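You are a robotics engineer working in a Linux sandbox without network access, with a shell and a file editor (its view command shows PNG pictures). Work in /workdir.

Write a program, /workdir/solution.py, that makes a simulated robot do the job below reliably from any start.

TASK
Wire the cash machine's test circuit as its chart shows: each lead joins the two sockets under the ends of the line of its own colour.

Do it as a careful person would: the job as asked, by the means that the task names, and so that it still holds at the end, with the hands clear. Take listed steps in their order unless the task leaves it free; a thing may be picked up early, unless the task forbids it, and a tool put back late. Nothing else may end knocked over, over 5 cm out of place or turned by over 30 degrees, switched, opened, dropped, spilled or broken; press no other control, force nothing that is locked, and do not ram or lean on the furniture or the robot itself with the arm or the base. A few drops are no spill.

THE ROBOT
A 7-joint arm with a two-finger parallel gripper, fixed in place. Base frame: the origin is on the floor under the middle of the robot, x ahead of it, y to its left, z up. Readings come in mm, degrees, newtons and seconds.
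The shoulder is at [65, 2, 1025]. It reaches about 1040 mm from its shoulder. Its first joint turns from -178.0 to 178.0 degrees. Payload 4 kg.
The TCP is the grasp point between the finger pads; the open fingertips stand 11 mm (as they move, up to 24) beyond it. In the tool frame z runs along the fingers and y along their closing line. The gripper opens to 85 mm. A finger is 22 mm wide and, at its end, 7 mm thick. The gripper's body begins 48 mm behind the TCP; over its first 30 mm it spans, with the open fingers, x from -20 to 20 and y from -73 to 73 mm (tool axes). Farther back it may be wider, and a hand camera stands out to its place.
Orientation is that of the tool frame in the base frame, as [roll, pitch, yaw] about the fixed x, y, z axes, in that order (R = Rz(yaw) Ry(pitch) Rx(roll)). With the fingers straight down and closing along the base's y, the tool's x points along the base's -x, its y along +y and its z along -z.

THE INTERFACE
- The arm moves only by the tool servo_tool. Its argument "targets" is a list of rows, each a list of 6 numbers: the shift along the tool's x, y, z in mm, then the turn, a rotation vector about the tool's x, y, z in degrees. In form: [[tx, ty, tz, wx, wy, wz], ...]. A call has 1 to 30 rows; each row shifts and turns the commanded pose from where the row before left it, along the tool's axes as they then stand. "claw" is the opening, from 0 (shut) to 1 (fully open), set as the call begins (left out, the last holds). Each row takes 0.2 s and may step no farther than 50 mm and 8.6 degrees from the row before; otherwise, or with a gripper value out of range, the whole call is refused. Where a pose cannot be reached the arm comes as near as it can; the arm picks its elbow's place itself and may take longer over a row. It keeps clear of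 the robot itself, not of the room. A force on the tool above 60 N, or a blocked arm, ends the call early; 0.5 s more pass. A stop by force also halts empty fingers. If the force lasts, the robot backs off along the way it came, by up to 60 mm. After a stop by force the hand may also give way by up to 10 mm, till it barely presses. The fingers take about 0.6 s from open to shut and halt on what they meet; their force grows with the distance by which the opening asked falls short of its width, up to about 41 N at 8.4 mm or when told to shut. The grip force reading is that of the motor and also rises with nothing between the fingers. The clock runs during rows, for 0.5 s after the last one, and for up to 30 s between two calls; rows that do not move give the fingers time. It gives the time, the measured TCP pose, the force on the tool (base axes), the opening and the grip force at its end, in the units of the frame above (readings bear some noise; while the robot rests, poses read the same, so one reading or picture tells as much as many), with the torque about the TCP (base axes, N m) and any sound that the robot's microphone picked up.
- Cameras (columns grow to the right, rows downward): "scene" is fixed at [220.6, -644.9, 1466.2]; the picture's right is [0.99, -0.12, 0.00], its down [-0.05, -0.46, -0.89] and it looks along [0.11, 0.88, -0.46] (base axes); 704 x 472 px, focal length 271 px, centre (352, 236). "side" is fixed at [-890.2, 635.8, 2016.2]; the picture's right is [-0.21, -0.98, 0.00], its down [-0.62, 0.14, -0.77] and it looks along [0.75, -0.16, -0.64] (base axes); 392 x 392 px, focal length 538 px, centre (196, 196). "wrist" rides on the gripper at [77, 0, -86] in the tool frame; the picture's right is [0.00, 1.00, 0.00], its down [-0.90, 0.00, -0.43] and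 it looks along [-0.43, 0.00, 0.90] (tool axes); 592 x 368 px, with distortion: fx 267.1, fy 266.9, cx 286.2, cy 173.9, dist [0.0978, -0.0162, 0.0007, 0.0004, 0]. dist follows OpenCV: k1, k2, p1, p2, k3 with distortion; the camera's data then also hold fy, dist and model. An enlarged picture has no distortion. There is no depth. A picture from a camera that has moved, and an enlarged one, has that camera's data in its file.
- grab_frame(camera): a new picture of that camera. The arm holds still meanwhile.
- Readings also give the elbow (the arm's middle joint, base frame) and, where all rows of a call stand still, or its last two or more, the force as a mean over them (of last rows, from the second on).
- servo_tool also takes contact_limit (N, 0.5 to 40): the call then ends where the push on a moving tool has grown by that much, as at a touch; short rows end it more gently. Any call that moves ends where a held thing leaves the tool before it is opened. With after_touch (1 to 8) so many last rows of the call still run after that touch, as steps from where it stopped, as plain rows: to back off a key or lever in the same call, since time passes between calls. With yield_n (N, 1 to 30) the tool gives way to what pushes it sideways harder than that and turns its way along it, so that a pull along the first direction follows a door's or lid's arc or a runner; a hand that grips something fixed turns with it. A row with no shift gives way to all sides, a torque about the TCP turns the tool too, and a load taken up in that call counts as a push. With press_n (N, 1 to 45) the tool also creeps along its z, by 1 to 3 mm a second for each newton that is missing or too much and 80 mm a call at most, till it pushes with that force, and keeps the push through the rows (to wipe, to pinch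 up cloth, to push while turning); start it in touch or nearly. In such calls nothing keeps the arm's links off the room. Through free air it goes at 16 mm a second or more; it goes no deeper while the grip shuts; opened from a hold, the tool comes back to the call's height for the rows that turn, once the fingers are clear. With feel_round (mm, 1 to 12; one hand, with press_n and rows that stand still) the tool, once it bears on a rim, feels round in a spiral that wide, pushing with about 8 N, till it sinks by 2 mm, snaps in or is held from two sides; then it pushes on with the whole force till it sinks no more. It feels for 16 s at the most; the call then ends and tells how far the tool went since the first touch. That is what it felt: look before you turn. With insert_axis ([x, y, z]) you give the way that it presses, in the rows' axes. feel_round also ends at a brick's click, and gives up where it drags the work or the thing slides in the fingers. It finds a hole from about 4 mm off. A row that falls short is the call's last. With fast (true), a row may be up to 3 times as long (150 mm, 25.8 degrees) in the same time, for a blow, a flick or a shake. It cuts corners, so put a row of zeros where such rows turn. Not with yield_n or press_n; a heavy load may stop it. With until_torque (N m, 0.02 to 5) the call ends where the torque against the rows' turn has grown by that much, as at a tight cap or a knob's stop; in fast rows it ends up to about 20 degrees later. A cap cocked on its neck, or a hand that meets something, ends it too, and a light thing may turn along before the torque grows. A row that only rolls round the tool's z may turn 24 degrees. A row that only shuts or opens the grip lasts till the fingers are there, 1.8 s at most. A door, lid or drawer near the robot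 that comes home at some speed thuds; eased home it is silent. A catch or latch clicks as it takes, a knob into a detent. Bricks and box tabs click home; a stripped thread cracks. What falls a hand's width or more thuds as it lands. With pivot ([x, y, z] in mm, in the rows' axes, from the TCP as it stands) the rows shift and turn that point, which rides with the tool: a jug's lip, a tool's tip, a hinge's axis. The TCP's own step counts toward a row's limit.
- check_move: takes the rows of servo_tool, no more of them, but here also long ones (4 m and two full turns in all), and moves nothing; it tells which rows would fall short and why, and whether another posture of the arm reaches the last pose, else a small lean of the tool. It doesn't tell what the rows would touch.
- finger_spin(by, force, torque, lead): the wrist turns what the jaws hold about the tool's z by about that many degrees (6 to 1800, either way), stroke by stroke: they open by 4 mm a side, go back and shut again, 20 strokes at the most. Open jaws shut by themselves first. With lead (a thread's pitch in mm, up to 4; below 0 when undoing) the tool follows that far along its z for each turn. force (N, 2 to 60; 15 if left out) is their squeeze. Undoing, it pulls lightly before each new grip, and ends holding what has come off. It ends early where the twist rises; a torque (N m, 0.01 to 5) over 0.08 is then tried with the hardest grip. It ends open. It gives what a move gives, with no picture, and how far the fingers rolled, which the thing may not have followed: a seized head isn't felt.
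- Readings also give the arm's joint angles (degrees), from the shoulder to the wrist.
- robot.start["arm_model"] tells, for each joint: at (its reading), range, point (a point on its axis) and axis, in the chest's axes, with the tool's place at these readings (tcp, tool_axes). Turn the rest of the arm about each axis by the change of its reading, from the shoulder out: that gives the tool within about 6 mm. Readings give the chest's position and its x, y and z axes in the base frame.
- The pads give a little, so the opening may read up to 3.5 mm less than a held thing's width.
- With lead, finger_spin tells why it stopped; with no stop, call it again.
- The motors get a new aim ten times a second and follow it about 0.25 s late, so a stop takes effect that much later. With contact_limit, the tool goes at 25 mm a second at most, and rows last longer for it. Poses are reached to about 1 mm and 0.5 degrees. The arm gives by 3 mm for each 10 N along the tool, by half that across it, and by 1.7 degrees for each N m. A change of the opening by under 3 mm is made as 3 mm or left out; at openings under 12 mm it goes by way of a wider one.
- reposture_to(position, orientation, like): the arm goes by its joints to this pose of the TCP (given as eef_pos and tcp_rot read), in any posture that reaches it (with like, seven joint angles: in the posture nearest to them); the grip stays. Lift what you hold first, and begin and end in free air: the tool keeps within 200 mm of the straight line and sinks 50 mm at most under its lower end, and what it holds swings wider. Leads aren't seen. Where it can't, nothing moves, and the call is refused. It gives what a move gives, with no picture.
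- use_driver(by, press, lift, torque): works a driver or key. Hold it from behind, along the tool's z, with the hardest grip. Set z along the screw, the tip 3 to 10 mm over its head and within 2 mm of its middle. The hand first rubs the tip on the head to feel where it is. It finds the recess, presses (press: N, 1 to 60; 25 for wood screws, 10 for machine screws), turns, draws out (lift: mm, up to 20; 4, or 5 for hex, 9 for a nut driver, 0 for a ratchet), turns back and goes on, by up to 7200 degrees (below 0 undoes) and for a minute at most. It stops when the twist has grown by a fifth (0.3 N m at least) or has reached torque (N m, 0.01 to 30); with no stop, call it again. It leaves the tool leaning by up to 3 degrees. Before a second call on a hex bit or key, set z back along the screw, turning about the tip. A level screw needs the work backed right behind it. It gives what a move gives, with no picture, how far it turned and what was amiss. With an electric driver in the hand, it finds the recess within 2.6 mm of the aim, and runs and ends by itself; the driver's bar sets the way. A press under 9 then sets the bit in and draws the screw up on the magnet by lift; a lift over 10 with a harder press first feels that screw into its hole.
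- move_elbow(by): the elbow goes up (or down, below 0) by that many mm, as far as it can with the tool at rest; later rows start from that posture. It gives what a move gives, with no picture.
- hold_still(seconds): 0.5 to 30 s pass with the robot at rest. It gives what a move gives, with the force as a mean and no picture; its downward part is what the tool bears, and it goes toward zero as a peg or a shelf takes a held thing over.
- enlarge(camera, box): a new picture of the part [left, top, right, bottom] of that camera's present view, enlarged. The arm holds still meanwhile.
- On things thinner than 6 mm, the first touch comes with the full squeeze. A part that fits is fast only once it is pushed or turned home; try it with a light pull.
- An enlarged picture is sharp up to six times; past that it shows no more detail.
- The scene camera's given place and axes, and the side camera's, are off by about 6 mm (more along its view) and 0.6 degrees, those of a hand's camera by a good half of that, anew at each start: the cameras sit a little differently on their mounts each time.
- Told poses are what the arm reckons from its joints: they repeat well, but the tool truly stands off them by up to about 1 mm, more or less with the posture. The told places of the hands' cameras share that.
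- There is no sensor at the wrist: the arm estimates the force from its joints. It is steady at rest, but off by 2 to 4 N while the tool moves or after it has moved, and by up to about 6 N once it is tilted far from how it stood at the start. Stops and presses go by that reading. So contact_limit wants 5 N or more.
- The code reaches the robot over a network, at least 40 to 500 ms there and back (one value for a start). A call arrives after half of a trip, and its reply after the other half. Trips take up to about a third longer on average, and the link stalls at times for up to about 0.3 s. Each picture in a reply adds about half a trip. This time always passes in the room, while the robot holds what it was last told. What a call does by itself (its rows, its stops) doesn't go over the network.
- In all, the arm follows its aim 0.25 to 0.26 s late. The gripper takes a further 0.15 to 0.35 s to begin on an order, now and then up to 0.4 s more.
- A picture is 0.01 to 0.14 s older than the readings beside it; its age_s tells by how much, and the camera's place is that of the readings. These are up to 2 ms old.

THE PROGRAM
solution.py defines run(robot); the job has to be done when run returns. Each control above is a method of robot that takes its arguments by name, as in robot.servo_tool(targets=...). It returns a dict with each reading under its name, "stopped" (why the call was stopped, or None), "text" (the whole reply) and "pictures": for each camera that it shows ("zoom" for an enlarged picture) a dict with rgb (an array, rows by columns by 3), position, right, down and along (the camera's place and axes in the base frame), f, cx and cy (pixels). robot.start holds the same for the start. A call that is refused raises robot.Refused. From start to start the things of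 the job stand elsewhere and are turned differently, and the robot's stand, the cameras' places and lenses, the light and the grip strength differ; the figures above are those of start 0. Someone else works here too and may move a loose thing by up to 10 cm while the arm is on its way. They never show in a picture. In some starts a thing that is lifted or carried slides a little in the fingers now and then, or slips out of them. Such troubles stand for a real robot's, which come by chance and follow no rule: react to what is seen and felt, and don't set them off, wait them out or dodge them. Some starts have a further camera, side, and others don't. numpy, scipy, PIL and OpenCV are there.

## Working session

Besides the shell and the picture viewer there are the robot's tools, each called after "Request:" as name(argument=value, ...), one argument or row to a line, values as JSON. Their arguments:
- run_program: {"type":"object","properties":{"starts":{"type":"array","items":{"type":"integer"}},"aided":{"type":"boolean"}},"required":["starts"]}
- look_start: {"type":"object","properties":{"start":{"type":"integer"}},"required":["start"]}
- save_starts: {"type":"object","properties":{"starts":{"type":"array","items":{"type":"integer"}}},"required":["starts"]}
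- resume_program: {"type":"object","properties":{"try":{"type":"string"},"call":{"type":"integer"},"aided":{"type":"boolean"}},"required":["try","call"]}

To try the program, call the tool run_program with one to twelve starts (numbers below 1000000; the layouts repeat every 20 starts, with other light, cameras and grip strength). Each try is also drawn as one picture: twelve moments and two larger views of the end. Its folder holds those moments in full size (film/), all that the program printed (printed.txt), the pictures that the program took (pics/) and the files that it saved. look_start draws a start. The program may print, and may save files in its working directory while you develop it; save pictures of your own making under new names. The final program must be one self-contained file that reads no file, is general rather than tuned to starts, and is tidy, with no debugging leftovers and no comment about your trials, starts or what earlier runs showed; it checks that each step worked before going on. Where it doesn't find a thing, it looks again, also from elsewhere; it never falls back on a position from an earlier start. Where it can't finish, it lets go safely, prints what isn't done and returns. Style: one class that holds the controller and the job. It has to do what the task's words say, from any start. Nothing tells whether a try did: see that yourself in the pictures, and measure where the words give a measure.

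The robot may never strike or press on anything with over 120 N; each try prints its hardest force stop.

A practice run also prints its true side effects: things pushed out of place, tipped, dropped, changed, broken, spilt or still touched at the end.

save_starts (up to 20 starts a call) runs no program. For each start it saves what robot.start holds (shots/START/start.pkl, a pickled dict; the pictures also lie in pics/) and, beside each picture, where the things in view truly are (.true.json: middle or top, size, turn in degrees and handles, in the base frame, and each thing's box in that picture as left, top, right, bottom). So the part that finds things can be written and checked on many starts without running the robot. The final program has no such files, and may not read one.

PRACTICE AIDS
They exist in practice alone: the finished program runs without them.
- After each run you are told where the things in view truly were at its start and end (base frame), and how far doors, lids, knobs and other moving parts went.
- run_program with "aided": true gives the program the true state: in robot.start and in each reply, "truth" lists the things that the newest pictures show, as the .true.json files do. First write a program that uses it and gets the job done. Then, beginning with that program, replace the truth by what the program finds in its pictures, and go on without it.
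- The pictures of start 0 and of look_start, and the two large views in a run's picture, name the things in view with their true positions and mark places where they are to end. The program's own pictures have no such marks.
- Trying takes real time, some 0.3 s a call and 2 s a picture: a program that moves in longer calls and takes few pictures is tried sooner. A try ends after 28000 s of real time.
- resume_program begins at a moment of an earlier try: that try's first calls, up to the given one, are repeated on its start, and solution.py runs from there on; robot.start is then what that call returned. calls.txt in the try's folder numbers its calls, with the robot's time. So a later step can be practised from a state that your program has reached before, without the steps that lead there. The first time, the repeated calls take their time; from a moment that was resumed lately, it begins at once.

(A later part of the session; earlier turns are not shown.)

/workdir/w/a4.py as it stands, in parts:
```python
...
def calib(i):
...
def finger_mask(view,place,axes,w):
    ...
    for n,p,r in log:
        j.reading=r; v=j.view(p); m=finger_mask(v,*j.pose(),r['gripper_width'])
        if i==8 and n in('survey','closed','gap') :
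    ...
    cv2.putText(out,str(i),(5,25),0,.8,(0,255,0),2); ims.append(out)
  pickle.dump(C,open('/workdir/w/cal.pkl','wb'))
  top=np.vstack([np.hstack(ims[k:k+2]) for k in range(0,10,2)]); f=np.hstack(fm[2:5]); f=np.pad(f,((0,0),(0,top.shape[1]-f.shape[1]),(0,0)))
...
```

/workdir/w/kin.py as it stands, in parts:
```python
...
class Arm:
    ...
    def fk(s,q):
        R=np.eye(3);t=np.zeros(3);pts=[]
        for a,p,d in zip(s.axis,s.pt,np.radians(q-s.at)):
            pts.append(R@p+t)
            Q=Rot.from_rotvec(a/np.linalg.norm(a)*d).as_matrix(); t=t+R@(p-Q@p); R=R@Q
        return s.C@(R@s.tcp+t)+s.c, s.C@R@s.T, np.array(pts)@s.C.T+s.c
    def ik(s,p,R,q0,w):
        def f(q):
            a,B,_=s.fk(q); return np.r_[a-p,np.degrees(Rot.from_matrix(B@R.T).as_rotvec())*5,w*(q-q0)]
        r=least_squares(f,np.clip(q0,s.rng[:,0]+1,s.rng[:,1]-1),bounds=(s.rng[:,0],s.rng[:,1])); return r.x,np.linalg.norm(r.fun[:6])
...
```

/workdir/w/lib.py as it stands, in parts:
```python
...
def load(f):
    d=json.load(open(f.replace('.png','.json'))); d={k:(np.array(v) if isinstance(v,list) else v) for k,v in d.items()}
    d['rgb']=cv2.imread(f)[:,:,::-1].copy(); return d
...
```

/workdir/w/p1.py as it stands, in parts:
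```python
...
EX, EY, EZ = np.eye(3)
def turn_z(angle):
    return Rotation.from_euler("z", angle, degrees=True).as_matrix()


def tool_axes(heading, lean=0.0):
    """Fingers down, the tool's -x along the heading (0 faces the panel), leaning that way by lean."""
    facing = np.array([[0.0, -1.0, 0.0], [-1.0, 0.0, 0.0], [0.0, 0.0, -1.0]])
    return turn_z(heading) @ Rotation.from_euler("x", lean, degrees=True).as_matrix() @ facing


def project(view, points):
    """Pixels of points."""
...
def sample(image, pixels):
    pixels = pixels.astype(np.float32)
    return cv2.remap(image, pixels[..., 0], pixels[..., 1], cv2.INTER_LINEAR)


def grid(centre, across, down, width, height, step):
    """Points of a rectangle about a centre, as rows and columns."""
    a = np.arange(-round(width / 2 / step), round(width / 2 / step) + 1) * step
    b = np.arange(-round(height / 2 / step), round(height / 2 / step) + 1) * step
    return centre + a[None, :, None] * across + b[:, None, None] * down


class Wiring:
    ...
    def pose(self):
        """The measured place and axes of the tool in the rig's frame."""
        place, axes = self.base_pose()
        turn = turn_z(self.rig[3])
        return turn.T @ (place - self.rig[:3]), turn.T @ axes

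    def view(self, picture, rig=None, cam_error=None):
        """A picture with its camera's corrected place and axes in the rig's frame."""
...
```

View /workdir/w/m.png

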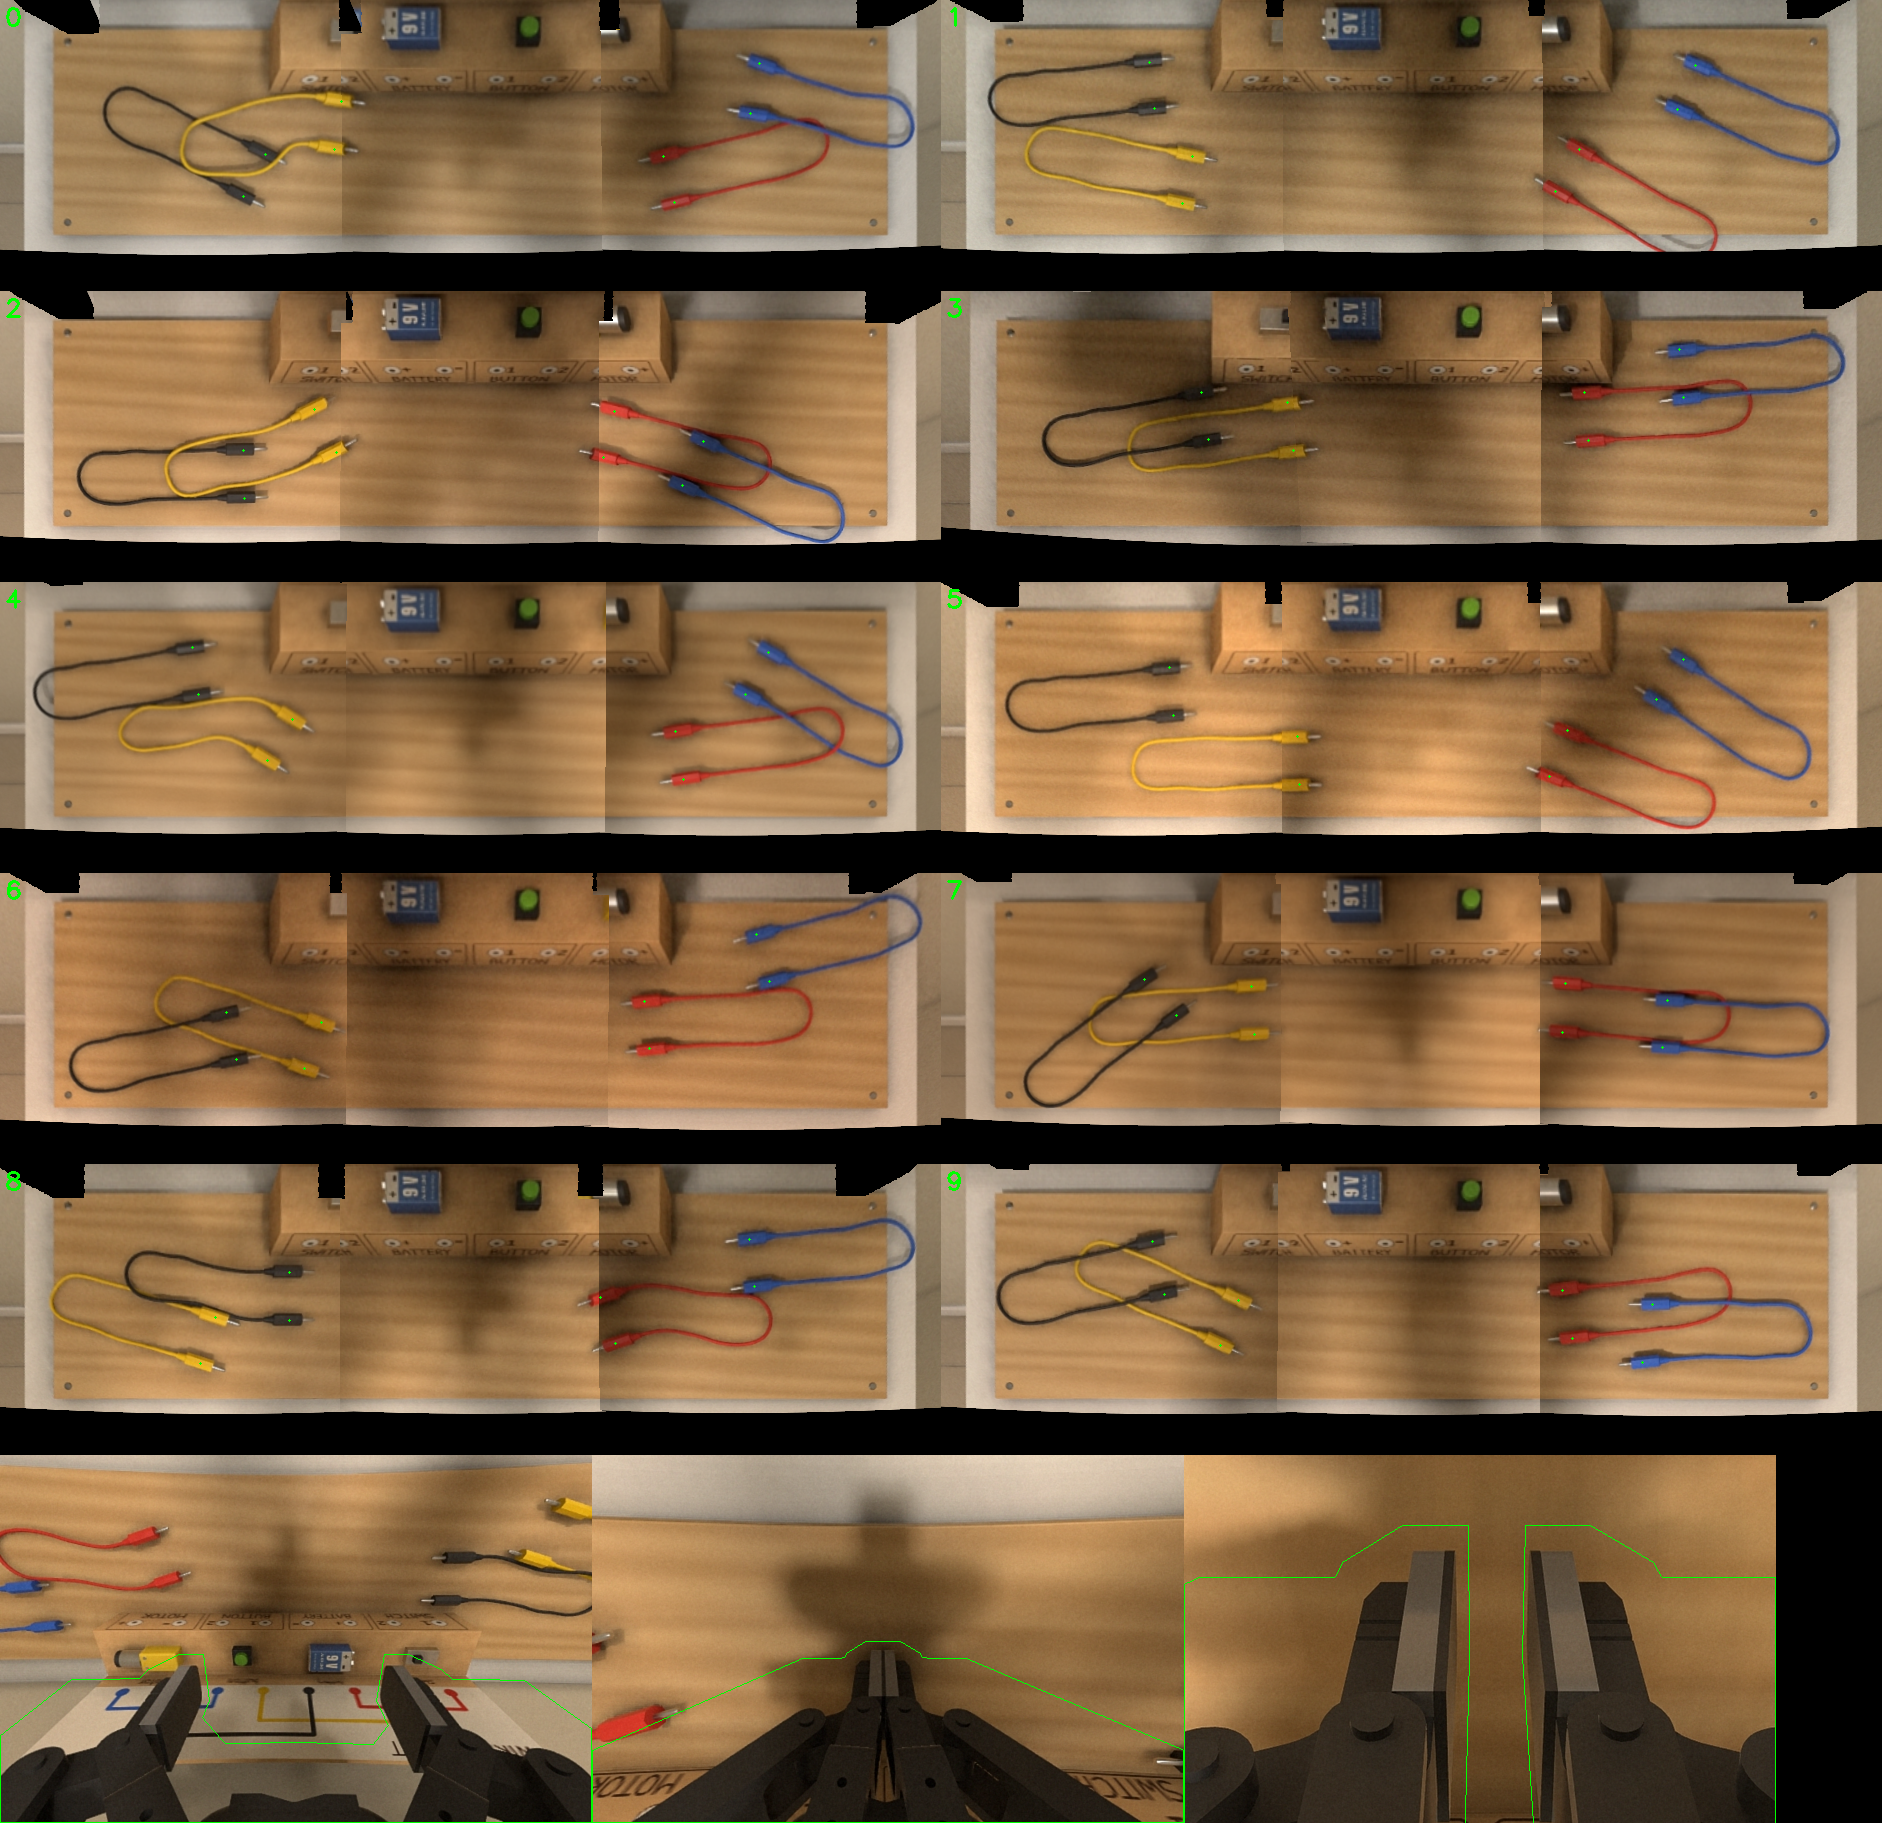

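Request:
run_program(
  starts=[10,11,12,13,14,15,16,17,18,19],
)

```text
start 10: the program ran to its end; ended at 48 s after 27 calls; force stops 0; side effects: none; picture: runs/012_start10/film.png
truly, at the start (base frame, mm): red lead middle [520.0, 46.0, 758.0]; red plug middle [455.0, 125.0, 762.0], turned 26.0 degrees; red plug middle [498.0, 145.0, 762.0], turned 26.0 degrees; yellow lead middle [72.0, 452.0, 759.0]; yellow plug middle [147.0, 383.0, 762.0], turned 61.0 degrees; yellow plug middle [171.0, 424.0, 763.0], turned 58.0 degrees; black lead middle [159.0, 428.0, 758.0]; black plug middle [202.0, 336.0, 762.0], turned 39.0 degrees; black plug middle [240.0, 366.0, 762.0], turned 39.0 degrees; blue lead middle [641.0, -1.0, 758.0]; blue plug middle [573.0, 74.0, 762.0], turned 29.0 degrees; blue plug middle [615.0, 97.0, 762.0], turned 29.0 degrees
truly, at the end (base frame, mm): red lead middle [520.0, 46.0, 758.0]; red plug middle [455.0, 125.0, 762.0], turned 26.0 degrees; red plug middle [498.0, 145.0, 762.0], turned 26.0 degrees; yellow lead middle [72.0, 452.0, 759.0]; yellow plug middle [147.0, 383.0, 762.0], turned 61.0 degrees; yellow plug middle [171.0, 424.0, 763.0], turned 58.0 degrees; black lead middle [159.0, 428.0, 758.0]; black plug middle [202.0, 336.0, 762.0], turned 39.0 degrees; black plug middle [240.0, 366.0, 762.0], turned 39.0 degrees; blue lead middle [641.0, -1.0, 758.0]; blue plug middle [573.0, 74.0, 762.0], turned 29.0 degrees; blue plug middle [615.0, 97.0, 762.0], turned 29.0 degrees
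look 18.1 [-1.000e-01 -8.970e+01  2.599e+02] [104, 48, 117, 111, 130, -88, 52] False False
True [416.9 269.4 763.7 -44.8]
survey 20.2 [-200.3  -56.   226.7] [108, 72, 126, 101, 116, -117, 46] False True
touch 46.5 [  0.5 -79.5  16.2] [84, 75, 93, 122, 104, -85, 84] False False

start 11: the program ran to its end; ended at 47 s after 27 calls; force stops 0; side effects: none; picture: runs/012_start11/film.png
truly, at the start (base frame, mm): red lead middle [671.0, 149.0, 758.0]; red plug middle [590.0, 211.0, 762.0], turned 39.0 degrees; red plug middle [627.0, 240.0, 762.0], turned 39.0 degrees; yellow lead middle [261.0, 487.0, 758.0]; yellow plug middle [337.0, 421.0, 762.0], turned 63.0 degrees; yellow plug middle [360.0, 463.0, 762.0], turned 63.0 degrees; black lead middle [279.0, 621.0, 758.0]; black plug middle [332.0, 534.0, 762.0], turned 45.0 degrees; black plug middle [366.0, 568.0, 762.0], turned 45.0 degrees; blue lead middle [759.0, 84.0, 759.0]; blue plug middle [682.0, 151.0, 763.0], turned 32.0 degrees; blue plug middle [721.0, 178.0, 762.0], turned 36.0 degrees
truly, at the end (base frame, mm): red lead middle [671.0, 149.0, 758.0]; red plug middle [590.0, 211.0, 762.0], turned 39.0 degrees; red plug middle [627.0, 240.0, 762.0], turned 39.0 degrees; yellow lead middle [261.0, 487.0, 758.0]; yellow plug middle [337.0, 421.0, 762.0], turned 63.0 degrees; yellow plug middle [360.0, 463.0, 762.0], turned 63.0 degrees; black lead middle [279.0, 621.0, 758.0]; black plug middle [332.0, 534.0, 762.0], turned 45.0 degrees; black plug middle [366.0, 568.0, 762.0], turned 45.0 degrees; blue lead middle [759.0, 84.0, 759.0]; blue plug middle [682.0, 151.0, 763.0], turned 32.0 degrees; blue plug middle [721.0, 178.0, 762.0], turned 36.0 degrees
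look 14.3 [  0.6 -89.9 259.3] [82, 34, 69, 87, 144, -72, 25] False False
True [524.2 382.6 756.8 -45. ]
touch 45.0 [  1.2 -79.7  23.1] [68, 56, 53, 91, 129, -60, 45] True False

start 12: the program ran to its end; ended at 47 s after 27 calls; force stops 0; side effects: none; picture: runs/012_start12/film.png
truly, at the start (base frame, mm): red lead middle [643.0, -69.0, 758.0]; red plug middle [551.0, -23.0, 762.0], turned 50.0 degrees; red plug middle [583.0, 13.0, 762.0], turned 50.0 degrees; yellow lead middle [236.0, 410.0, 758.0]; yellow plug middle [280.0, 318.0, 762.0], turned 39.0 degrees; yellow plug middle [317.0, 349.0, 762.0], turned 39.0 degrees; black lead middle [209.0, 488.0, 760.0]; black plug middle [253.0, 398.0, 762.0], turned 39.0 degrees; black plug middle [291.0, 427.0, 762.0], turned 40.0 degrees; blue lead middle [732.0, -26.0, 758.0]; blue plug middle [638.0, 14.0, 762.0], turned 54.0 degrees; blue plug middle [667.0, 52.0, 762.0], turned 54.0 degrees
truly, at the end (base frame, mm): red lead middle [643.0, -69.0, 758.0]; red plug middle [551.0, -23.0, 762.0], turned 50.0 degrees; red plug middle [583.0, 13.0, 762.0], turned 50.0 degrees; yellow lead middle [236.0, 410.0, 758.0]; yellow plug middle [280.0, 318.0, 762.0], turned 39.0 degrees; yellow plug middle [317.0, 349.0, 762.0], turned 39.0 degrees; black lead middle [209.0, 488.0, 760.0]; black plug middle [253.0, 398.0, 762.0], turned 39.0 degrees; black plug middle [291.0, 427.0, 762.0], turned 40.0 degrees; blue lead middle [732.0, -26.0, 758.0]; blue plug middle [638.0, 14.0, 762.0], turned 54.0 degrees; blue plug middle [667.0, 52.0, 762.0], turned 54.0 degrees
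look 15.9 [-1.00e-01 -9.05e+01  2.60e+02] [106, 33, 103, 109, 142, -72, 36] False False
True [447.2 237.5 756.2 -44.8]
survey 19.9 [-255.7  -50.9  219.7] [108, 73, 123, 99, 115, -118, 47] False True
touch 45.1 [  1.2 -79.2  23.9] [77, 75, 92, 121, 104, -84, 89] True False

start 13: the program ran to its end; ended at 51 s after 29 calls; force stops 0; side effects: none; picture: runs/012_start13/film.png
truly, at the start (base frame, mm): red lead middle [680.0, 214.0, 759.0]; red plug middle [585.0, 244.0, 762.0], turned 63.0 degrees; red plug middle [607.0, 287.0, 762.0], turned 63.0 degrees; yellow lead middle [318.0, 545.0, 758.0]; yellow plug middle [391.0, 475.0, 762.0], turned 60.0 degrees; yellow plug middle [415.0, 516.0, 762.0], turned 60.0 degrees; black lead middle [238.0, 611.0, 759.0]; black plug middle [307.0, 536.0, 763.0], turned 53.0 degrees; black plug middle [334.0, 576.0, 762.0], turned 56.0 degrees; blue lead middle [757.0, 161.0, 758.0]; blue plug middle [667.0, 207.0, 762.0], turned 49.0 degrees; blue plug middle [698.0, 243.0, 762.0], turned 49.0 degrees
truly, at the end (base frame, mm): red lead middle [680.0, 214.0, 759.0]; red plug middle [585.0, 244.0, 762.0], turned 63.0 degrees; red plug middle [607.0, 287.0, 762.0], turned 63.0 degrees; yellow lead middle [318.0, 545.0, 758.0]; yellow plug middle [391.0, 475.0, 762.0], turned 60.0 degrees; yellow plug middle [415.0, 516.0, 762.0], turned 60.0 degrees; black lead middle [238.0, 611.0, 759.0]; black plug middle [307.0, 536.0, 763.0], turned 53.0 degrees; black plug middle [334.0, 576.0, 762.0], turned 56.0 degrees; blue lead middle [757.0, 161.0, 758.0]; blue plug middle [698.0, 243.0, 762.0], turned 49.0 degrees
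look 17.3 [  0.9 -89.8 259.4] [75, 40, 64, 75, 141, -77, 23] False False
True [560.9 408.3 757.6 -44.7]
touch 48.2 [  0.7 -79.7  21.2] [65, 60, 53, 80, 130, -64, 42] True False

start 14: the program ran to its end; ended at 40 s after 27 calls; force stops 0; side effects: none; picture: runs/012_start14/film.png
truly, at the start (base frame, mm): red lead middle [670.0, 79.0, 758.0]; red plug middle [583.0, 132.0, 762.0], turned 45.0 degrees; red plug middle [617.0, 166.0, 762.0], turned 45.0 degrees; yellow lead middle [322.0, 447.0, 758.0]; yellow plug middle [346.0, 360.0, 762.0], turned 11.0 degrees; yellow plug middle [393.0, 370.0, 762.0], turned 11.0 degrees; black lead middle [300.0, 566.0, 758.0]; black plug middle [330.0, 469.0, 762.0], turned 31.0 degrees; black plug middle [372.0, 493.0, 762.0], turned 31.0 degrees; blue lead middle [768.0, 50.0, 758.0]; blue plug middle [690.0, 115.0, 762.0], turned 37.0 degrees; blue plug middle [728.0, 143.0, 762.0], turned 37.0 degrees
truly, at the end (base frame, mm): red lead middle [670.0, 79.0, 758.0]; red plug middle [583.0, 132.0, 762.0], turned 45.0 degrees; red plug middle [617.0, 166.0, 762.0], turned 45.0 degrees; yellow lead middle [322.0, 447.0, 758.0]; yellow plug middle [346.0, 360.0, 762.0], turned 11.0 degrees; yellow plug middle [393.0, 370.0, 762.0], turned 11.0 degrees; black lead middle [300.0, 566.0, 758.0]; black plug middle [330.0, 469.0, 762.0], turned 31.0 degrees; black plug middle [372.0, 493.0, 762.0], turned 31.0 degrees; blue lead middle [768.0, 50.0, 758.0]; blue plug middle [690.0, 115.0, 762.0], turned 37.0 degrees; blue plug middle [728.0, 143.0, 762.0], turned 37.0 degrees
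look 12.7 [  1.8 -89.5 259.1] [84, 30, 74, 95, 147, -69, 25] False False
True [516.  306.  756.6 -45.2]
touch 38.4 [  2.4 -79.7  23.2] [64, 52, 53, 102, 128, -54, 57] True False

start 15: the program ran to its end; ended at 48 s after 27 calls; force stops 0; side effects: none; picture: runs/012_start15/film.png
truly, at the start (base frame, mm): red lead middle [533.0, 143.0, 764.0]; red plug middle [448.0, 177.0, 762.0], turned 70.0 degrees; red plug middle [465.0, 222.0, 762.0], turned 70.0 degrees; yellow lead middle [141.0, 507.0, 758.0]; yellow plug middle [186.0, 416.0, 762.0], turned 40.0 degrees; yellow plug middle [223.0, 446.0, 762.0], turned 40.0 degrees; black lead middle [157.0, 619.0, 758.0]; black plug middle [194.0, 524.0, 762.0], turned 35.0 degrees; black plug middle [234.0, 551.0, 762.0], turned 35.0 degrees; blue lead middle [563.0, 55.0, 758.0]; blue plug middle [512.0, 143.0, 762.0], turned 16.0 degrees; blue plug middle [558.0, 156.0, 762.0], turned 16.0 degrees
truly, at the end (base frame, mm): red lead middle [533.0, 143.0, 764.0]; red plug middle [448.0, 177.0, 762.0], turned 70.0 degrees; red plug middle [465.0, 222.0, 762.0], turned 70.0 degrees; yellow lead middle [141.0, 507.0, 758.0]; yellow plug middle [186.0, 416.0, 762.0], turned 40.0 degrees; yellow plug middle [223.0, 446.0, 762.0], turned 40.0 degrees; black lead middle [157.0, 619.0, 758.0]; black plug middle [194.0, 524.0, 762.0], turned 35.0 degrees; black plug middle [234.0, 551.0, 762.0], turned 35.0 degrees; blue lead middle [563.0, 55.0, 758.0]; blue plug middle [512.0, 143.0, 762.0], turned 16.0 degrees; blue plug middle [558.0, 156.0, 762.0], turned 16.0 degrees
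look 15.4 [  1.1 -91.4 259.6] [108, 38, 104, 107, 137, -77, 41] False False
True [419.3 342.8 758.1 -45.5]
survey 18.6 [-220.4  -57.9  225.1] [108, 72, 119, 85, 107, -117, 29] False True
touch 46.0 [ -1.3 -79.4  22.2] [89, 75, 90, 113, 104, -84, 68] True False

start 16: the program ran to its end; ended at 41 s after 27 calls; force stops 0; side effects: none; picture: runs/012_start16/film.png
truly, at the start (base frame, mm): red lead middle [603.0, 108.0, 758.0]; red plug middle [540.0, 189.0, 762.0], turned 24.0 degrees; red plug middle [584.0, 208.0, 762.0], turned 24.0 degrees; yellow lead middle [239.0, 425.0, 758.0]; yellow plug middle [322.0, 367.0, 762.0], turned 69.0 degrees; yellow plug middle [340.0, 412.0, 762.0], turned 69.0 degrees; black lead middle [254.0, 588.0, 758.0]; black plug middle [275.0, 489.0, 762.0], turned 25.0 degrees; black plug middle [318.0, 509.0, 762.0], turned 25.0 degrees; blue lead middle [728.0, 79.0, 758.0]; blue plug middle [646.0, 139.0, 762.0], turned 40.0 degrees; blue plug middle [683.0, 170.0, 762.0], turned 40.0 degrees
truly, at the end (base frame, mm): red lead middle [603.0, 108.0, 758.0]; red plug middle [540.0, 189.0, 762.0], turned 24.0 degrees; red plug middle [584.0, 208.0, 762.0], turned 24.0 degrees; yellow lead middle [239.0, 425.0, 758.0]; yellow plug middle [322.0, 367.0, 762.0], turned 69.0 degrees; yellow plug middle [340.0, 412.0, 762.0], turned 69.0 degrees; black lead middle [254.0, 588.0, 758.0]; black plug middle [275.0, 489.0, 762.0], turned 25.0 degrees; black plug middle [318.0, 509.0, 762.0], turned 25.0 degrees; blue lead middle [728.0, 79.0, 758.0]; blue plug middle [646.0, 139.0, 762.0], turned 40.0 degrees; blue plug middle [683.0, 170.0, 762.0], turned 40.0 degrees
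look 12.6 [ 2.000e-01 -9.040e+01  2.596e+02] [90, 29, 76, 96, 147, -69, 26] False False
True [484.4 344.5 750.9 -44.8]
touch 38.9 [  1.2 -79.3  28.6] [71, 53, 56, 103, 126, -55, 53] True False

start 17: the program ran to its end; ended at 44 s after 27 calls; force stops 0; side effects: none; picture: runs/012_start17/film.png
truly, at the start (base frame, mm): red lead middle [580.0, -15.0, 758.0]; red plug middle [494.0, 39.0, 762.0], turned 44.0 degrees; red plug middle [529.0, 73.0, 762.0], turned 44.0 degrees; yellow lead middle [73.0, 460.0, 758.0]; yellow plug middle [143.0, 387.0, 762.0], turned 57.0 degrees; yellow plug middle [169.0, 427.0, 762.0], turned 57.0 degrees; black lead middle [226.0, 386.0, 758.0]; black plug middle [297.0, 310.0, 762.0], turned 81.0 degrees; black plug middle [305.0, 357.0, 762.0], turned 81.0 degrees; blue lead middle [691.0, 30.0, 758.0]; blue plug middle [598.0, 71.0, 762.0], turned 52.0 degrees; blue plug middle [627.0, 109.0, 762.0], turned 52.0 degrees
truly, at the end (base frame, mm): red lead middle [580.0, -15.0, 758.0]; red plug middle [494.0, 39.0, 762.0], turned 44.0 degrees; red plug middle [529.0, 73.0, 762.0], turned 44.0 degrees; yellow lead middle [73.0, 460.0, 758.0]; yellow plug middle [143.0, 387.0, 762.0], turned 57.0 degrees; yellow plug middle [169.0, 427.0, 762.0], turned 57.0 degrees; black lead middle [226.0, 386.0, 758.0]; black plug middle [297.0, 310.0, 762.0], turned 81.0 degrees; black plug middle [305.0, 357.0, 762.0], turned 81.0 degrees; blue lead middle [691.0, 30.0, 758.0]; blue plug middle [598.0, 71.0, 762.0], turned 52.0 degrees; blue plug middle [627.0, 109.0, 762.0], turned 52.0 degrees
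look 16.8 [  0.4 -89.8 260.5] [108, 32, 102, 109, 142, -72, 36] False False
True [416.9 273.6 753.5 -44.9]
survey 20.4 [-204.9  -53.5  229.1] [108, 73, 125, 100, 114, -117, 45] False True
touch 42.8 [  0.2 -80.1  26.2] [84, 77, 95, 122, 103, -87, 83] True False

start 18: the program ran to its end; ended at 44 s after 27 calls; force stops 0; side effects: none; picture: runs/012_start18/film.png
truly, at the start (base frame, mm): red lead middle [641.0, 78.0, 758.0]; red plug middle [600.0, 171.0, 762.0], turned 10.0 degrees; red plug middle [647.0, 179.0, 762.0], turned 10.0 degrees; yellow lead middle [360.0, 381.0, 758.0]; yellow plug middle [431.0, 308.0, 762.0], turned 58.0 degrees; yellow plug middle [456.0, 349.0, 762.0], turned 58.0 degrees; black lead middle [349.0, 513.0, 758.0]; black plug middle [384.0, 418.0, 762.0], turned 34.0 degrees; black plug middle [424.0, 444.0, 762.0], turned 34.0 degrees; blue lead middle [797.0, 44.0, 758.0]; blue plug middle [734.0, 124.0, 762.0], turned 24.0 degrees; blue plug middle [778.0, 144.0, 762.0], turned 24.0 degrees
truly, at the end (base frame, mm): red lead middle [641.0, 78.0, 758.0]; red plug middle [600.0, 171.0, 762.0], turned 10.0 degrees; red plug middle [647.0, 179.0, 762.0], turned 10.0 degrees; yellow lead middle [360.0, 381.0, 758.0]; yellow plug middle [431.0, 308.0, 762.0], turned 58.0 degrees; yellow plug middle [456.0, 349.0, 762.0], turned 58.0 degrees; black lead middle [349.0, 513.0, 758.0]; black plug middle [384.0, 418.0, 762.0], turned 34.0 degrees; black plug middle [424.0, 444.0, 762.0], turned 34.0 degrees; blue lead middle [797.0, 44.0, 758.0]; blue plug middle [734.0, 124.0, 762.0], turned 24.0 degrees; blue plug middle [778.0, 144.0, 762.0], turned 24.0 degrees
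look 15.6 [ 1.000e-01 -9.000e+01  2.593e+02] [70, 37, 72, 84, 141, -75, 27] False False
True [591.9 307.6 756.5 -44.5]
touch 42.9 [  1.2 -80.4  23.4] [56, 58, 53, 88, 130, -61, 55] True False

start 19: the program ran to its end; ended at 50 s after 27 calls; force stops 0; side effects: none; picture: runs/012_start19/film.png
truly, at the start (base frame, mm): red lead middle [757.0, 15.0, 758.0]; red plug middle [674.0, 73.0, 762.0], turned 41.0 degrees; red plug middle [710.0, 105.0, 762.0], turned 41.0 degrees; yellow lead middle [340.0, 517.0, 758.0]; yellow plug middle [356.0, 417.0, 762.0], turned 23.0 degrees; yellow plug middle [400.0, 435.0, 762.0], turned 21.0 degrees; black lead middle [310.0, 585.0, 760.0]; black plug middle [364.0, 501.0, 762.0], turned 42.0 degrees; black plug middle [390.0, 525.0, 762.0], turned 41.0 degrees; blue lead middle [721.0, 123.0, 758.0]; blue plug middle [619.0, 121.0, 762.0], turned 46.0 degrees; blue plug middle [653.0, 155.0, 762.0], turned 46.0 degrees
truly, at the end (base frame, mm): red lead middle [757.0, 15.0, 758.0]; red plug middle [674.0, 73.0, 762.0], turned 41.0 degrees; red plug middle [710.0, 105.0, 762.0], turned 41.0 degrees; yellow lead middle [340.0, 517.0, 758.0]; yellow plug middle [356.0, 417.0, 762.0], turned 23.0 degrees; yellow plug middle [400.0, 435.0, 762.0], turned 21.0 degrees; black lead middle [310.0, 585.0, 760.0]; black plug middle [364.0, 501.0, 762.0], turned 42.0 degrees; blue lead middle [721.0, 123.0, 758.0]; blue plug middle [619.0, 121.0, 762.0], turned 46.0 degrees; blue plug middle [653.0, 155.0, 762.0], turned 46.0 degrees
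look 19.3 [  0.5 -89.7 259. ] [75, 37, 69, 82, 142, -75, 25] False False
True [553.2 346.6 760.  -45.1]
touch 48.2 [  1.9 -80.4  20. ] [63, 57, 54, 91, 129, -60, 51] True False
```

```bash
cd /workdir && for i in 10 11 12 13 14 15 16 17 18 19; do mkdir -p runs/010_start$i; cp runs/012_start$i/log.pkl runs/010_start$i/; done
cat > w/a7.py <<'E'
from a4 import *
C=pickle.load(open('/workdir/w/cal.pkl','rb')); ims=[]
for i in range(10,20):
    j,log=calib(i); C[i]=(j.rig,j.cam_error); print(i,j.rig.round(1),j.cam_error.round(2))
    G=grid(np.array([0,-55,6.]),EX,-EY,940,290,1.0); best=np.full(G.shape[:2],1e9); out=np.zeros(G.shape,np.uint8)
    for n,p,r in log:
        j.reading=r; v=j.view(p); m=finger_mask(v,*j.pose(),r['gripper_width'])
        if n!='survey': continue
        px=project(v,G); ok=sample(1-m,px)>0; d=np.where(ok,np.linalg.norm(G-v['at'],axis=2),1e9); b=d<best; out[b]=sample(p['rgb'],px)[b]; best=np.minimum(best,d)
    cv2.putText(out,str(i),(5,25),0,.8,(0,255,0),2); ims.append(out)
pickle.dump(C,open('/workdir/w/cal.pkl','wb'))
cv2.imwrite('/workdir/w/m.png',np.vstack([np.hstack(ims[k:k+2]) for k in range(0,10,2)])[:,:,::-1])
E
cd w && python3 a7.py; cat kin.py
```

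```text
10 [413.7 271.3 755.9 -45. ] [ 1.08 -4.4   4.87 -0.17 -0.24 -0.16]
11 [520.9 377.8 755.9 -45. ] [-1.05 -3.79 -2.67 -0.18  0.15  0.02]
12 [447.  237.1 756.1 -44.9] [-0.22 -0.67  0.26  0.02  0.05 -0.1 ]
13 [555.8 412.9 754.8 -45.1] [ 3.51 -0.06  0.12 -0.31 -0.34 -0.32]
14 [518.8 308.  755.8 -45. ] [-0.25  0.57  2.39  0.32 -0.17  0.11]
15 [416.1 341.9 756.3 -45.1] [ 2.03 -1.91 -1.08 -0.24  0.09  0.32]
16 [484.4 343.8 755.5 -44.9] [ 0.93  1.38 -3.66  0.16  0.2  -0.06]
17 [413.5 272.6 755.7 -45. ] [ 1.81  0.9  -3.47 -0.39  0.12  0.02]
18 [591.2 307.5 755.9 -45. ] [ 0.54 -1.82 -0.44  0.14  0.14 -0.54]
19 [554.4 343.  756.  -45. ] [-1.82 -1.57  3.08 -0.24  0.21  0.15]
import numpy as np, pickle
from scipy.spatial.transform import Rotation as Rot
from scipy.optimize import least_squares
class Arm:
    def __init__(s,start):
        m=start['arm_model']; s.at=np.array(m['at']); s.axis=np.array(m['axis']); s.pt=np.array(m['point']); s.tcp=np.array(m['tcp']); s.T=np.array(m['tool_axes']).T
        s.C=np.array(start['chest axes']).T; s.c=np.array(start['chest position']); s.rng=np.array(m['range'])
    def fk(s,q):
        R=np.eye(3);t=np.zeros(3);pts=[]
        for a,p,d in zip(s.axis,s.pt,np.radians(q-s.at)):
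            pts.append(R@p+t)
            Q=Rot.from_rotvec(a/np.linalg.norm(a)*d).as_matrix(); t=t+R@(p-Q@p); R=R@Q
        return s.C@(R@s.tcp+t)+s.c, s.C@R@s.T, np.array(pts)@s.C.T+s.c
    def ik(s,p,R,q0,w):
        def f(q):
            a,B,_=s.fk(q); return np.r_[a-p,np.degrees(Rot.from_matrix(B@R.T).as_rotvec())*5,w*(q-q0)]
        r=least_squares(f,np.clip(q0,s.rng[:,0]+1,s.rng[:,1]-1),bounds=(s.rng[:,0],s.rng[:,1])); return r.x,np.linalg.norm(r.fun[:6])
def frame(yaw, lean=0.0):
    n=np.array([np.cos(yaw),np.sin(yaw),0]); up=np.array([0,0,1.])
    z=-up*np.cos(lean)+n*np.sin(lean); x=-n*np.cos(lean)-up*np.sin(lean)
    return np.column_stack([x,np.cross(z,x),z])
if __name__=='__main__':
    for i in range(20):
        print(i,pickle.load(open(f'../shots/{i}/start.pkl','rb'))['joint angles'])
    st=pickle.load(open('../shots/0/start.pkl','rb')); A=Arm(st)
    print(A.fk(np.array([160.8, -32.9, 90.2, 95.5, 33.1, 85.2, 148.3]))[:2]); print(A.fk(np.zeros(7)))
    yaw=np.radians(45.4); n=np.array([np.cos(yaw),np.sin(yaw),0]); u=np.array([n[1],-n[0],0]); c=np.array([451.6,376.2,0])
    for j5 in (150,-150):
      for (a,b,z,h) in [(0,-150,1050,0),(-168,-15,806,0),(168,-15,806,0),(-250,-120,780,-110),(300,-20,780,90),(220,-140,780,110),(0,-160,780,0)]:
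        p=c+a*u+b*n+[0,0,z]
        q,e=A.ik(p,frame(yaw+np.radians(h)),np.array([40,20,0,100,j5,-70,0.]),np.array([0,0,0.001,0,.05,0,0])); print((a,b,z,h),q.round(0),round(e,2),A.fk(q)[2][3].round())
```

View /workdir/w/m.png

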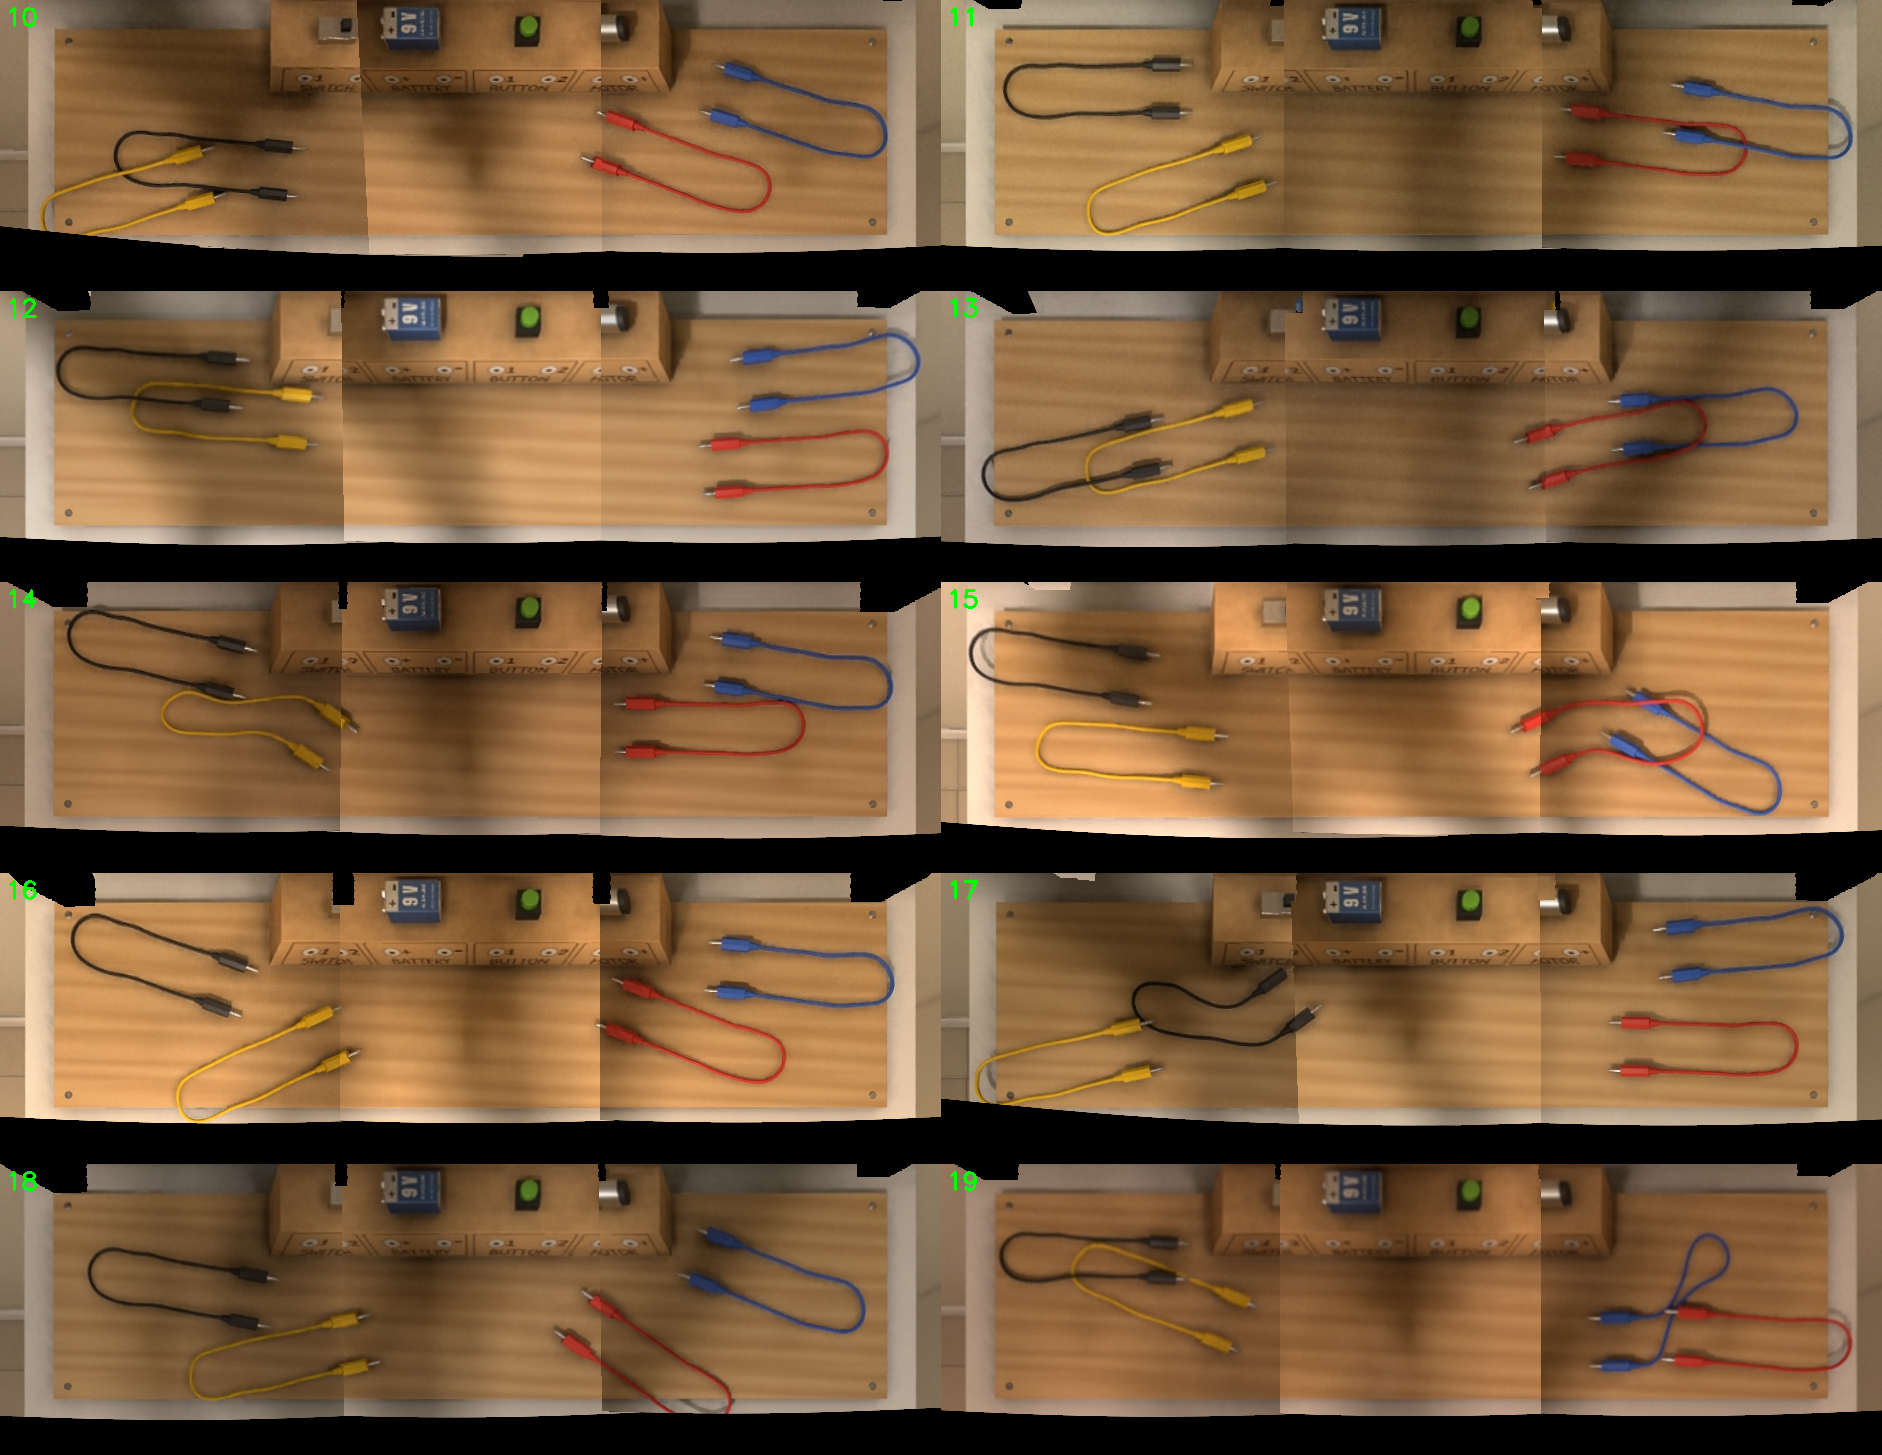

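```bash
cd /workdir/w && cat > a8.py <<'E'
from kin import *
from p1 import *
np.set_printoptions(suppress=True,linewidth=200)
st=pickle.load(open('../shots/10/start.pkl','rb')); A=Arm(st); print(A.rng.T); print(A.fk(np.zeros(7))[2].round())
C=pickle.load(open('cal.pkl','rb'))
for i in (10,15):
  log=pickle.load(open(f'../runs/010_start{i}/log.pkl','rb'))[1]
  for n,p,r in log: print(i,n,np.round(r['joint angles']).astype(int),np.round(r['elbow']),np.round(r['eef_pos']))
print([r['text'] for n,p,r in log if 'out of reach' in r['text']][0])
rig=C[10][0]
for pl,h in [((-260,-50,220),0),((-270,-120,24),-90),((-168,-15,48),0),((0,-100,24),0),((260,-120,24),90)]:
    P=turn_z(rig[3])@np.array(pl,float)+rig[:3]; R=turn_z(rig[3])@tool_axes(h); print(pl,h,P.round())
    for j3 in (-30,0,30,60,90):
        b=np.degrees(np.arctan2(P[1],P[0]-65))
        q,e=A.ik(P,R,np.array([b,20,j3,110,160,-60,0.]),np.array([0,0,.1,0,0,0,0])); print('   ',q.round(),round(e,1),A.fk(q)[2][3].round())
E
python3 a8.py
```

```text
[[-175. -126. -175.    2. -175. -117. -175.]
 [ 175.  126.  175.  145.  175.  117.  175.]]
[[  60.   -0.  896.]
 [  60.   -5. 1025.]
 [  60.  -12. 1235.]
 [  60.   -5. 1445.]
 [  60.    1. 1654.]
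 [  60.    1. 1760.]
 [  60.    1. 1927.]]
10 look [104  48 117 111 130 -88  52] [  -2.  312. 1300.] [ 340.  238. 1015.]
10 survey [ 108   72  126  101  116 -117   46] [ -52.  386. 1149.] [235. 371. 990.]
10 survey [ 45  54  89  80 126 -95  81] [ 312.  233. 1269.] [566.  52. 983.]
10 survey [ 88  53 105 101 129 -95  66] [  88.  339. 1272.] [382. 234. 984.]
10 chart [ 85  54 102  97 127 -96  63] [ 102.  342. 1266.] [400. 252. 983.]
10 cal [103  75 106 114 110 -97   5] [ -16.  400. 1130.] [286. 323. 854.]
10 cal [102  73  96 110 108 -90  54] [ -15.  397. 1142.] [295. 350. 824.]
10 cal [ 83  71  94 111 110 -87  73] [ 121.  395. 1157.] [397. 248. 824.]
10 cal [ 62  70  90 103 109 -86  85] [ 259.  346. 1160.] [499. 146. 823.]
10 cal [ 65  61  88 107 117 -80 140] [ 229.  330. 1223.] [471. 139. 854.]
10 closed [ 84  73  95 122 107 -86  83] [ 112.  402. 1140.] [362. 213. 800.]
10 touch [ 84  75  93 122 104 -85  84] [ 115.  405. 1125.] [361. 213. 780.]
10 gap [ 85  71  98 121 110 -87  82] [ 108.  397. 1158.] [361. 212. 825.]
15 look [108  38 104 107 137 -77  41] [ -10.  253. 1354.] [ 345.  273. 1015.]
15 survey [ 108   72  119   85  107 -117   29] [ -53.  387. 1146.] [224. 460. 983.]
15 survey [ 50  55  87  77 125 -96  72] [ 290.  260. 1263.] [567. 123. 973.]
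15 survey [ 90  54  98  94 126 -95  52] [  75.  346. 1264.] [384. 308. 976.]
15 chart [ 87  55  96  88 124 -96  50] [  93.  348. 1259.] [402. 326. 976.]
15 cal [104  74  99 102 107 -96 -10] [ -24.  398. 1134.] [289. 398. 848.]
15 cal [102  73  91  98 106 -89  40] [ -14.  398. 1139.] [296. 426. 817.]
15 cal [ 86  72  90 102 108 -87  60] [  98.  400. 1150.] [397. 323. 816.]
15 cal [ 67  72  88  97 108 -87  73] [ 226.  366. 1151.] [498. 221. 814.]
15 cal [ 70  63  86 101 116 -82 127] [ 198.  352. 1209.] [471. 213. 845.]
15 closed [ 90  74  92 113 105 -86  67] [  75.  406. 1134.] [362. 288. 792.]
15 touch [ 89  75  90 113 104 -84  68] [  76.  407. 1129.] [362. 288. 780.]
15 gap [ 90  71  94 112 109 -86  66] [  70.  401. 1154.] [362. 287. 818.]
time_s: 18.6
eef_pos: [223.6, 459.6, 983.2]
tcp_rot: [-179.4, 1.4, -137.0]
force: [1.7, -0.2, 0.8]
moment: [-0.04, 0.26, 0.03]
gripper_width: 85.3
grip_force: 0.0
joint angles: [108.4, 72.5, 118.8, 85.2, 107.2, -117.4, 28.8]
elbow: [-53.0, 387.1, 1146.0]
out of reach, approached as far as the arm can: row 7 (row 7: the arm would meet the robot's body; short by 7.0 mm and 0.0 degrees)
joints allow a turn about the tool's z of: [200.0, 0.0]
chest position: [-0.1, 0.1, 1025.1]
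chest axes: [[1.0, 0.0, 0.0], [0.0, 1.0, 0.0], [0.0, 0.0, 1.0]]
(-260, -50, 220) 0 [194. 420. 976.]
    [ 81.  22.  12.  93. 175. -66. -22.] 0.2 [  90.  153. 1415.]
    [ 81.  22.  12.  93. 175. -66. -22.] 0.1 [  90.  153. 1415.]
    [ 93.  23.  30.  94. 168. -67. -15.] 0.0 [  57.  166. 1411.]
    [111.  30.  60.  94. 153. -72.  -1.] 0.0 [  -9.  203. 1387.]
    [120.  47.  90.  95. 133. -87.  19.] 0.0 [ -85.  276. 1307.]
(-270, -120, 24) -90 [138. 377. 780.]
    [  81.   35.    4.  118.  175.  -27. -118.] 0.1 [ 103.  238. 1369.]
    [  81.   35.    4.  118.  175.  -27. -118.] 0.0 [ 103.  238. 1369.]
    [100.  38.  30. 119. 146. -33. -90.] 0.0 [  24.  256. 1356.]
    [118.  49.  60. 119. 121. -50. -67.] 0.0 [ -80.  288. 1298.]
    [126.  73.  90. 119. 105. -82. -53.] 0.0 [-169.  333. 1140.]
(-168, -15, 48) 0 [284. 379. 804.]
    [ 63.  36.   5. 106. 175. -38. -10.] 0.1 [ 179.  220. 1363.]
    [ 63.  36.   5. 106. 175. -38. -10.] 0.0 [ 179.  220. 1363.]
    [ 80.  39.  30. 107. 152. -42.  12.] 0.0 [ 115.  261. 1350.]
    [ 96.  50.  60. 108. 127. -56.  33.] 0.0 [  33.  323. 1293.]
    [104.  72.  90. 108. 107. -85.  48.] 0.0 [ -28.  392. 1149.]
(0, -100, 24) 0 [343. 201. 780.]
    [ 38.  32.   4. 125. 175. -23.  15.] 0.1 [ 242.  134. 1380.]
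    [ 38.  32.   4. 125. 175. -23.  15.] 0.0 [ 242.  134. 1380.]
    [ 57.  35.  30. 126. 143. -28.  47.] 0.0 [ 197.  201. 1368.]
    [ 76.  46.  60. 126. 119. -45.  71.] 0.0 [ 144.  294. 1314.]
    [ 85.  71.  90. 127. 106. -79.  85.] 0.0 [ 107.  397. 1157.]
(260, -120, 24) 90 [513.   3. 780.]
    [  3.  40.   4. 105. 175. -35. 139.] 0.1 [ 331.   10. 1346.]
    [  3.  40.   4. 105. 175. -35. 139.] 0.0 [ 331.   10. 1346.]
    [ 20.  43.  30. 105. 148. -40. 163.] 0.0 [ 333.   93. 1331.]
    [  37.   55.   61.  106.  122.  -57. -175.] 0.0 [ 342.  201. 1264.]
    [  44.   77.   90.  106.  103.  -86. -163.] 0.0 [ 363.  278. 1116.]
```

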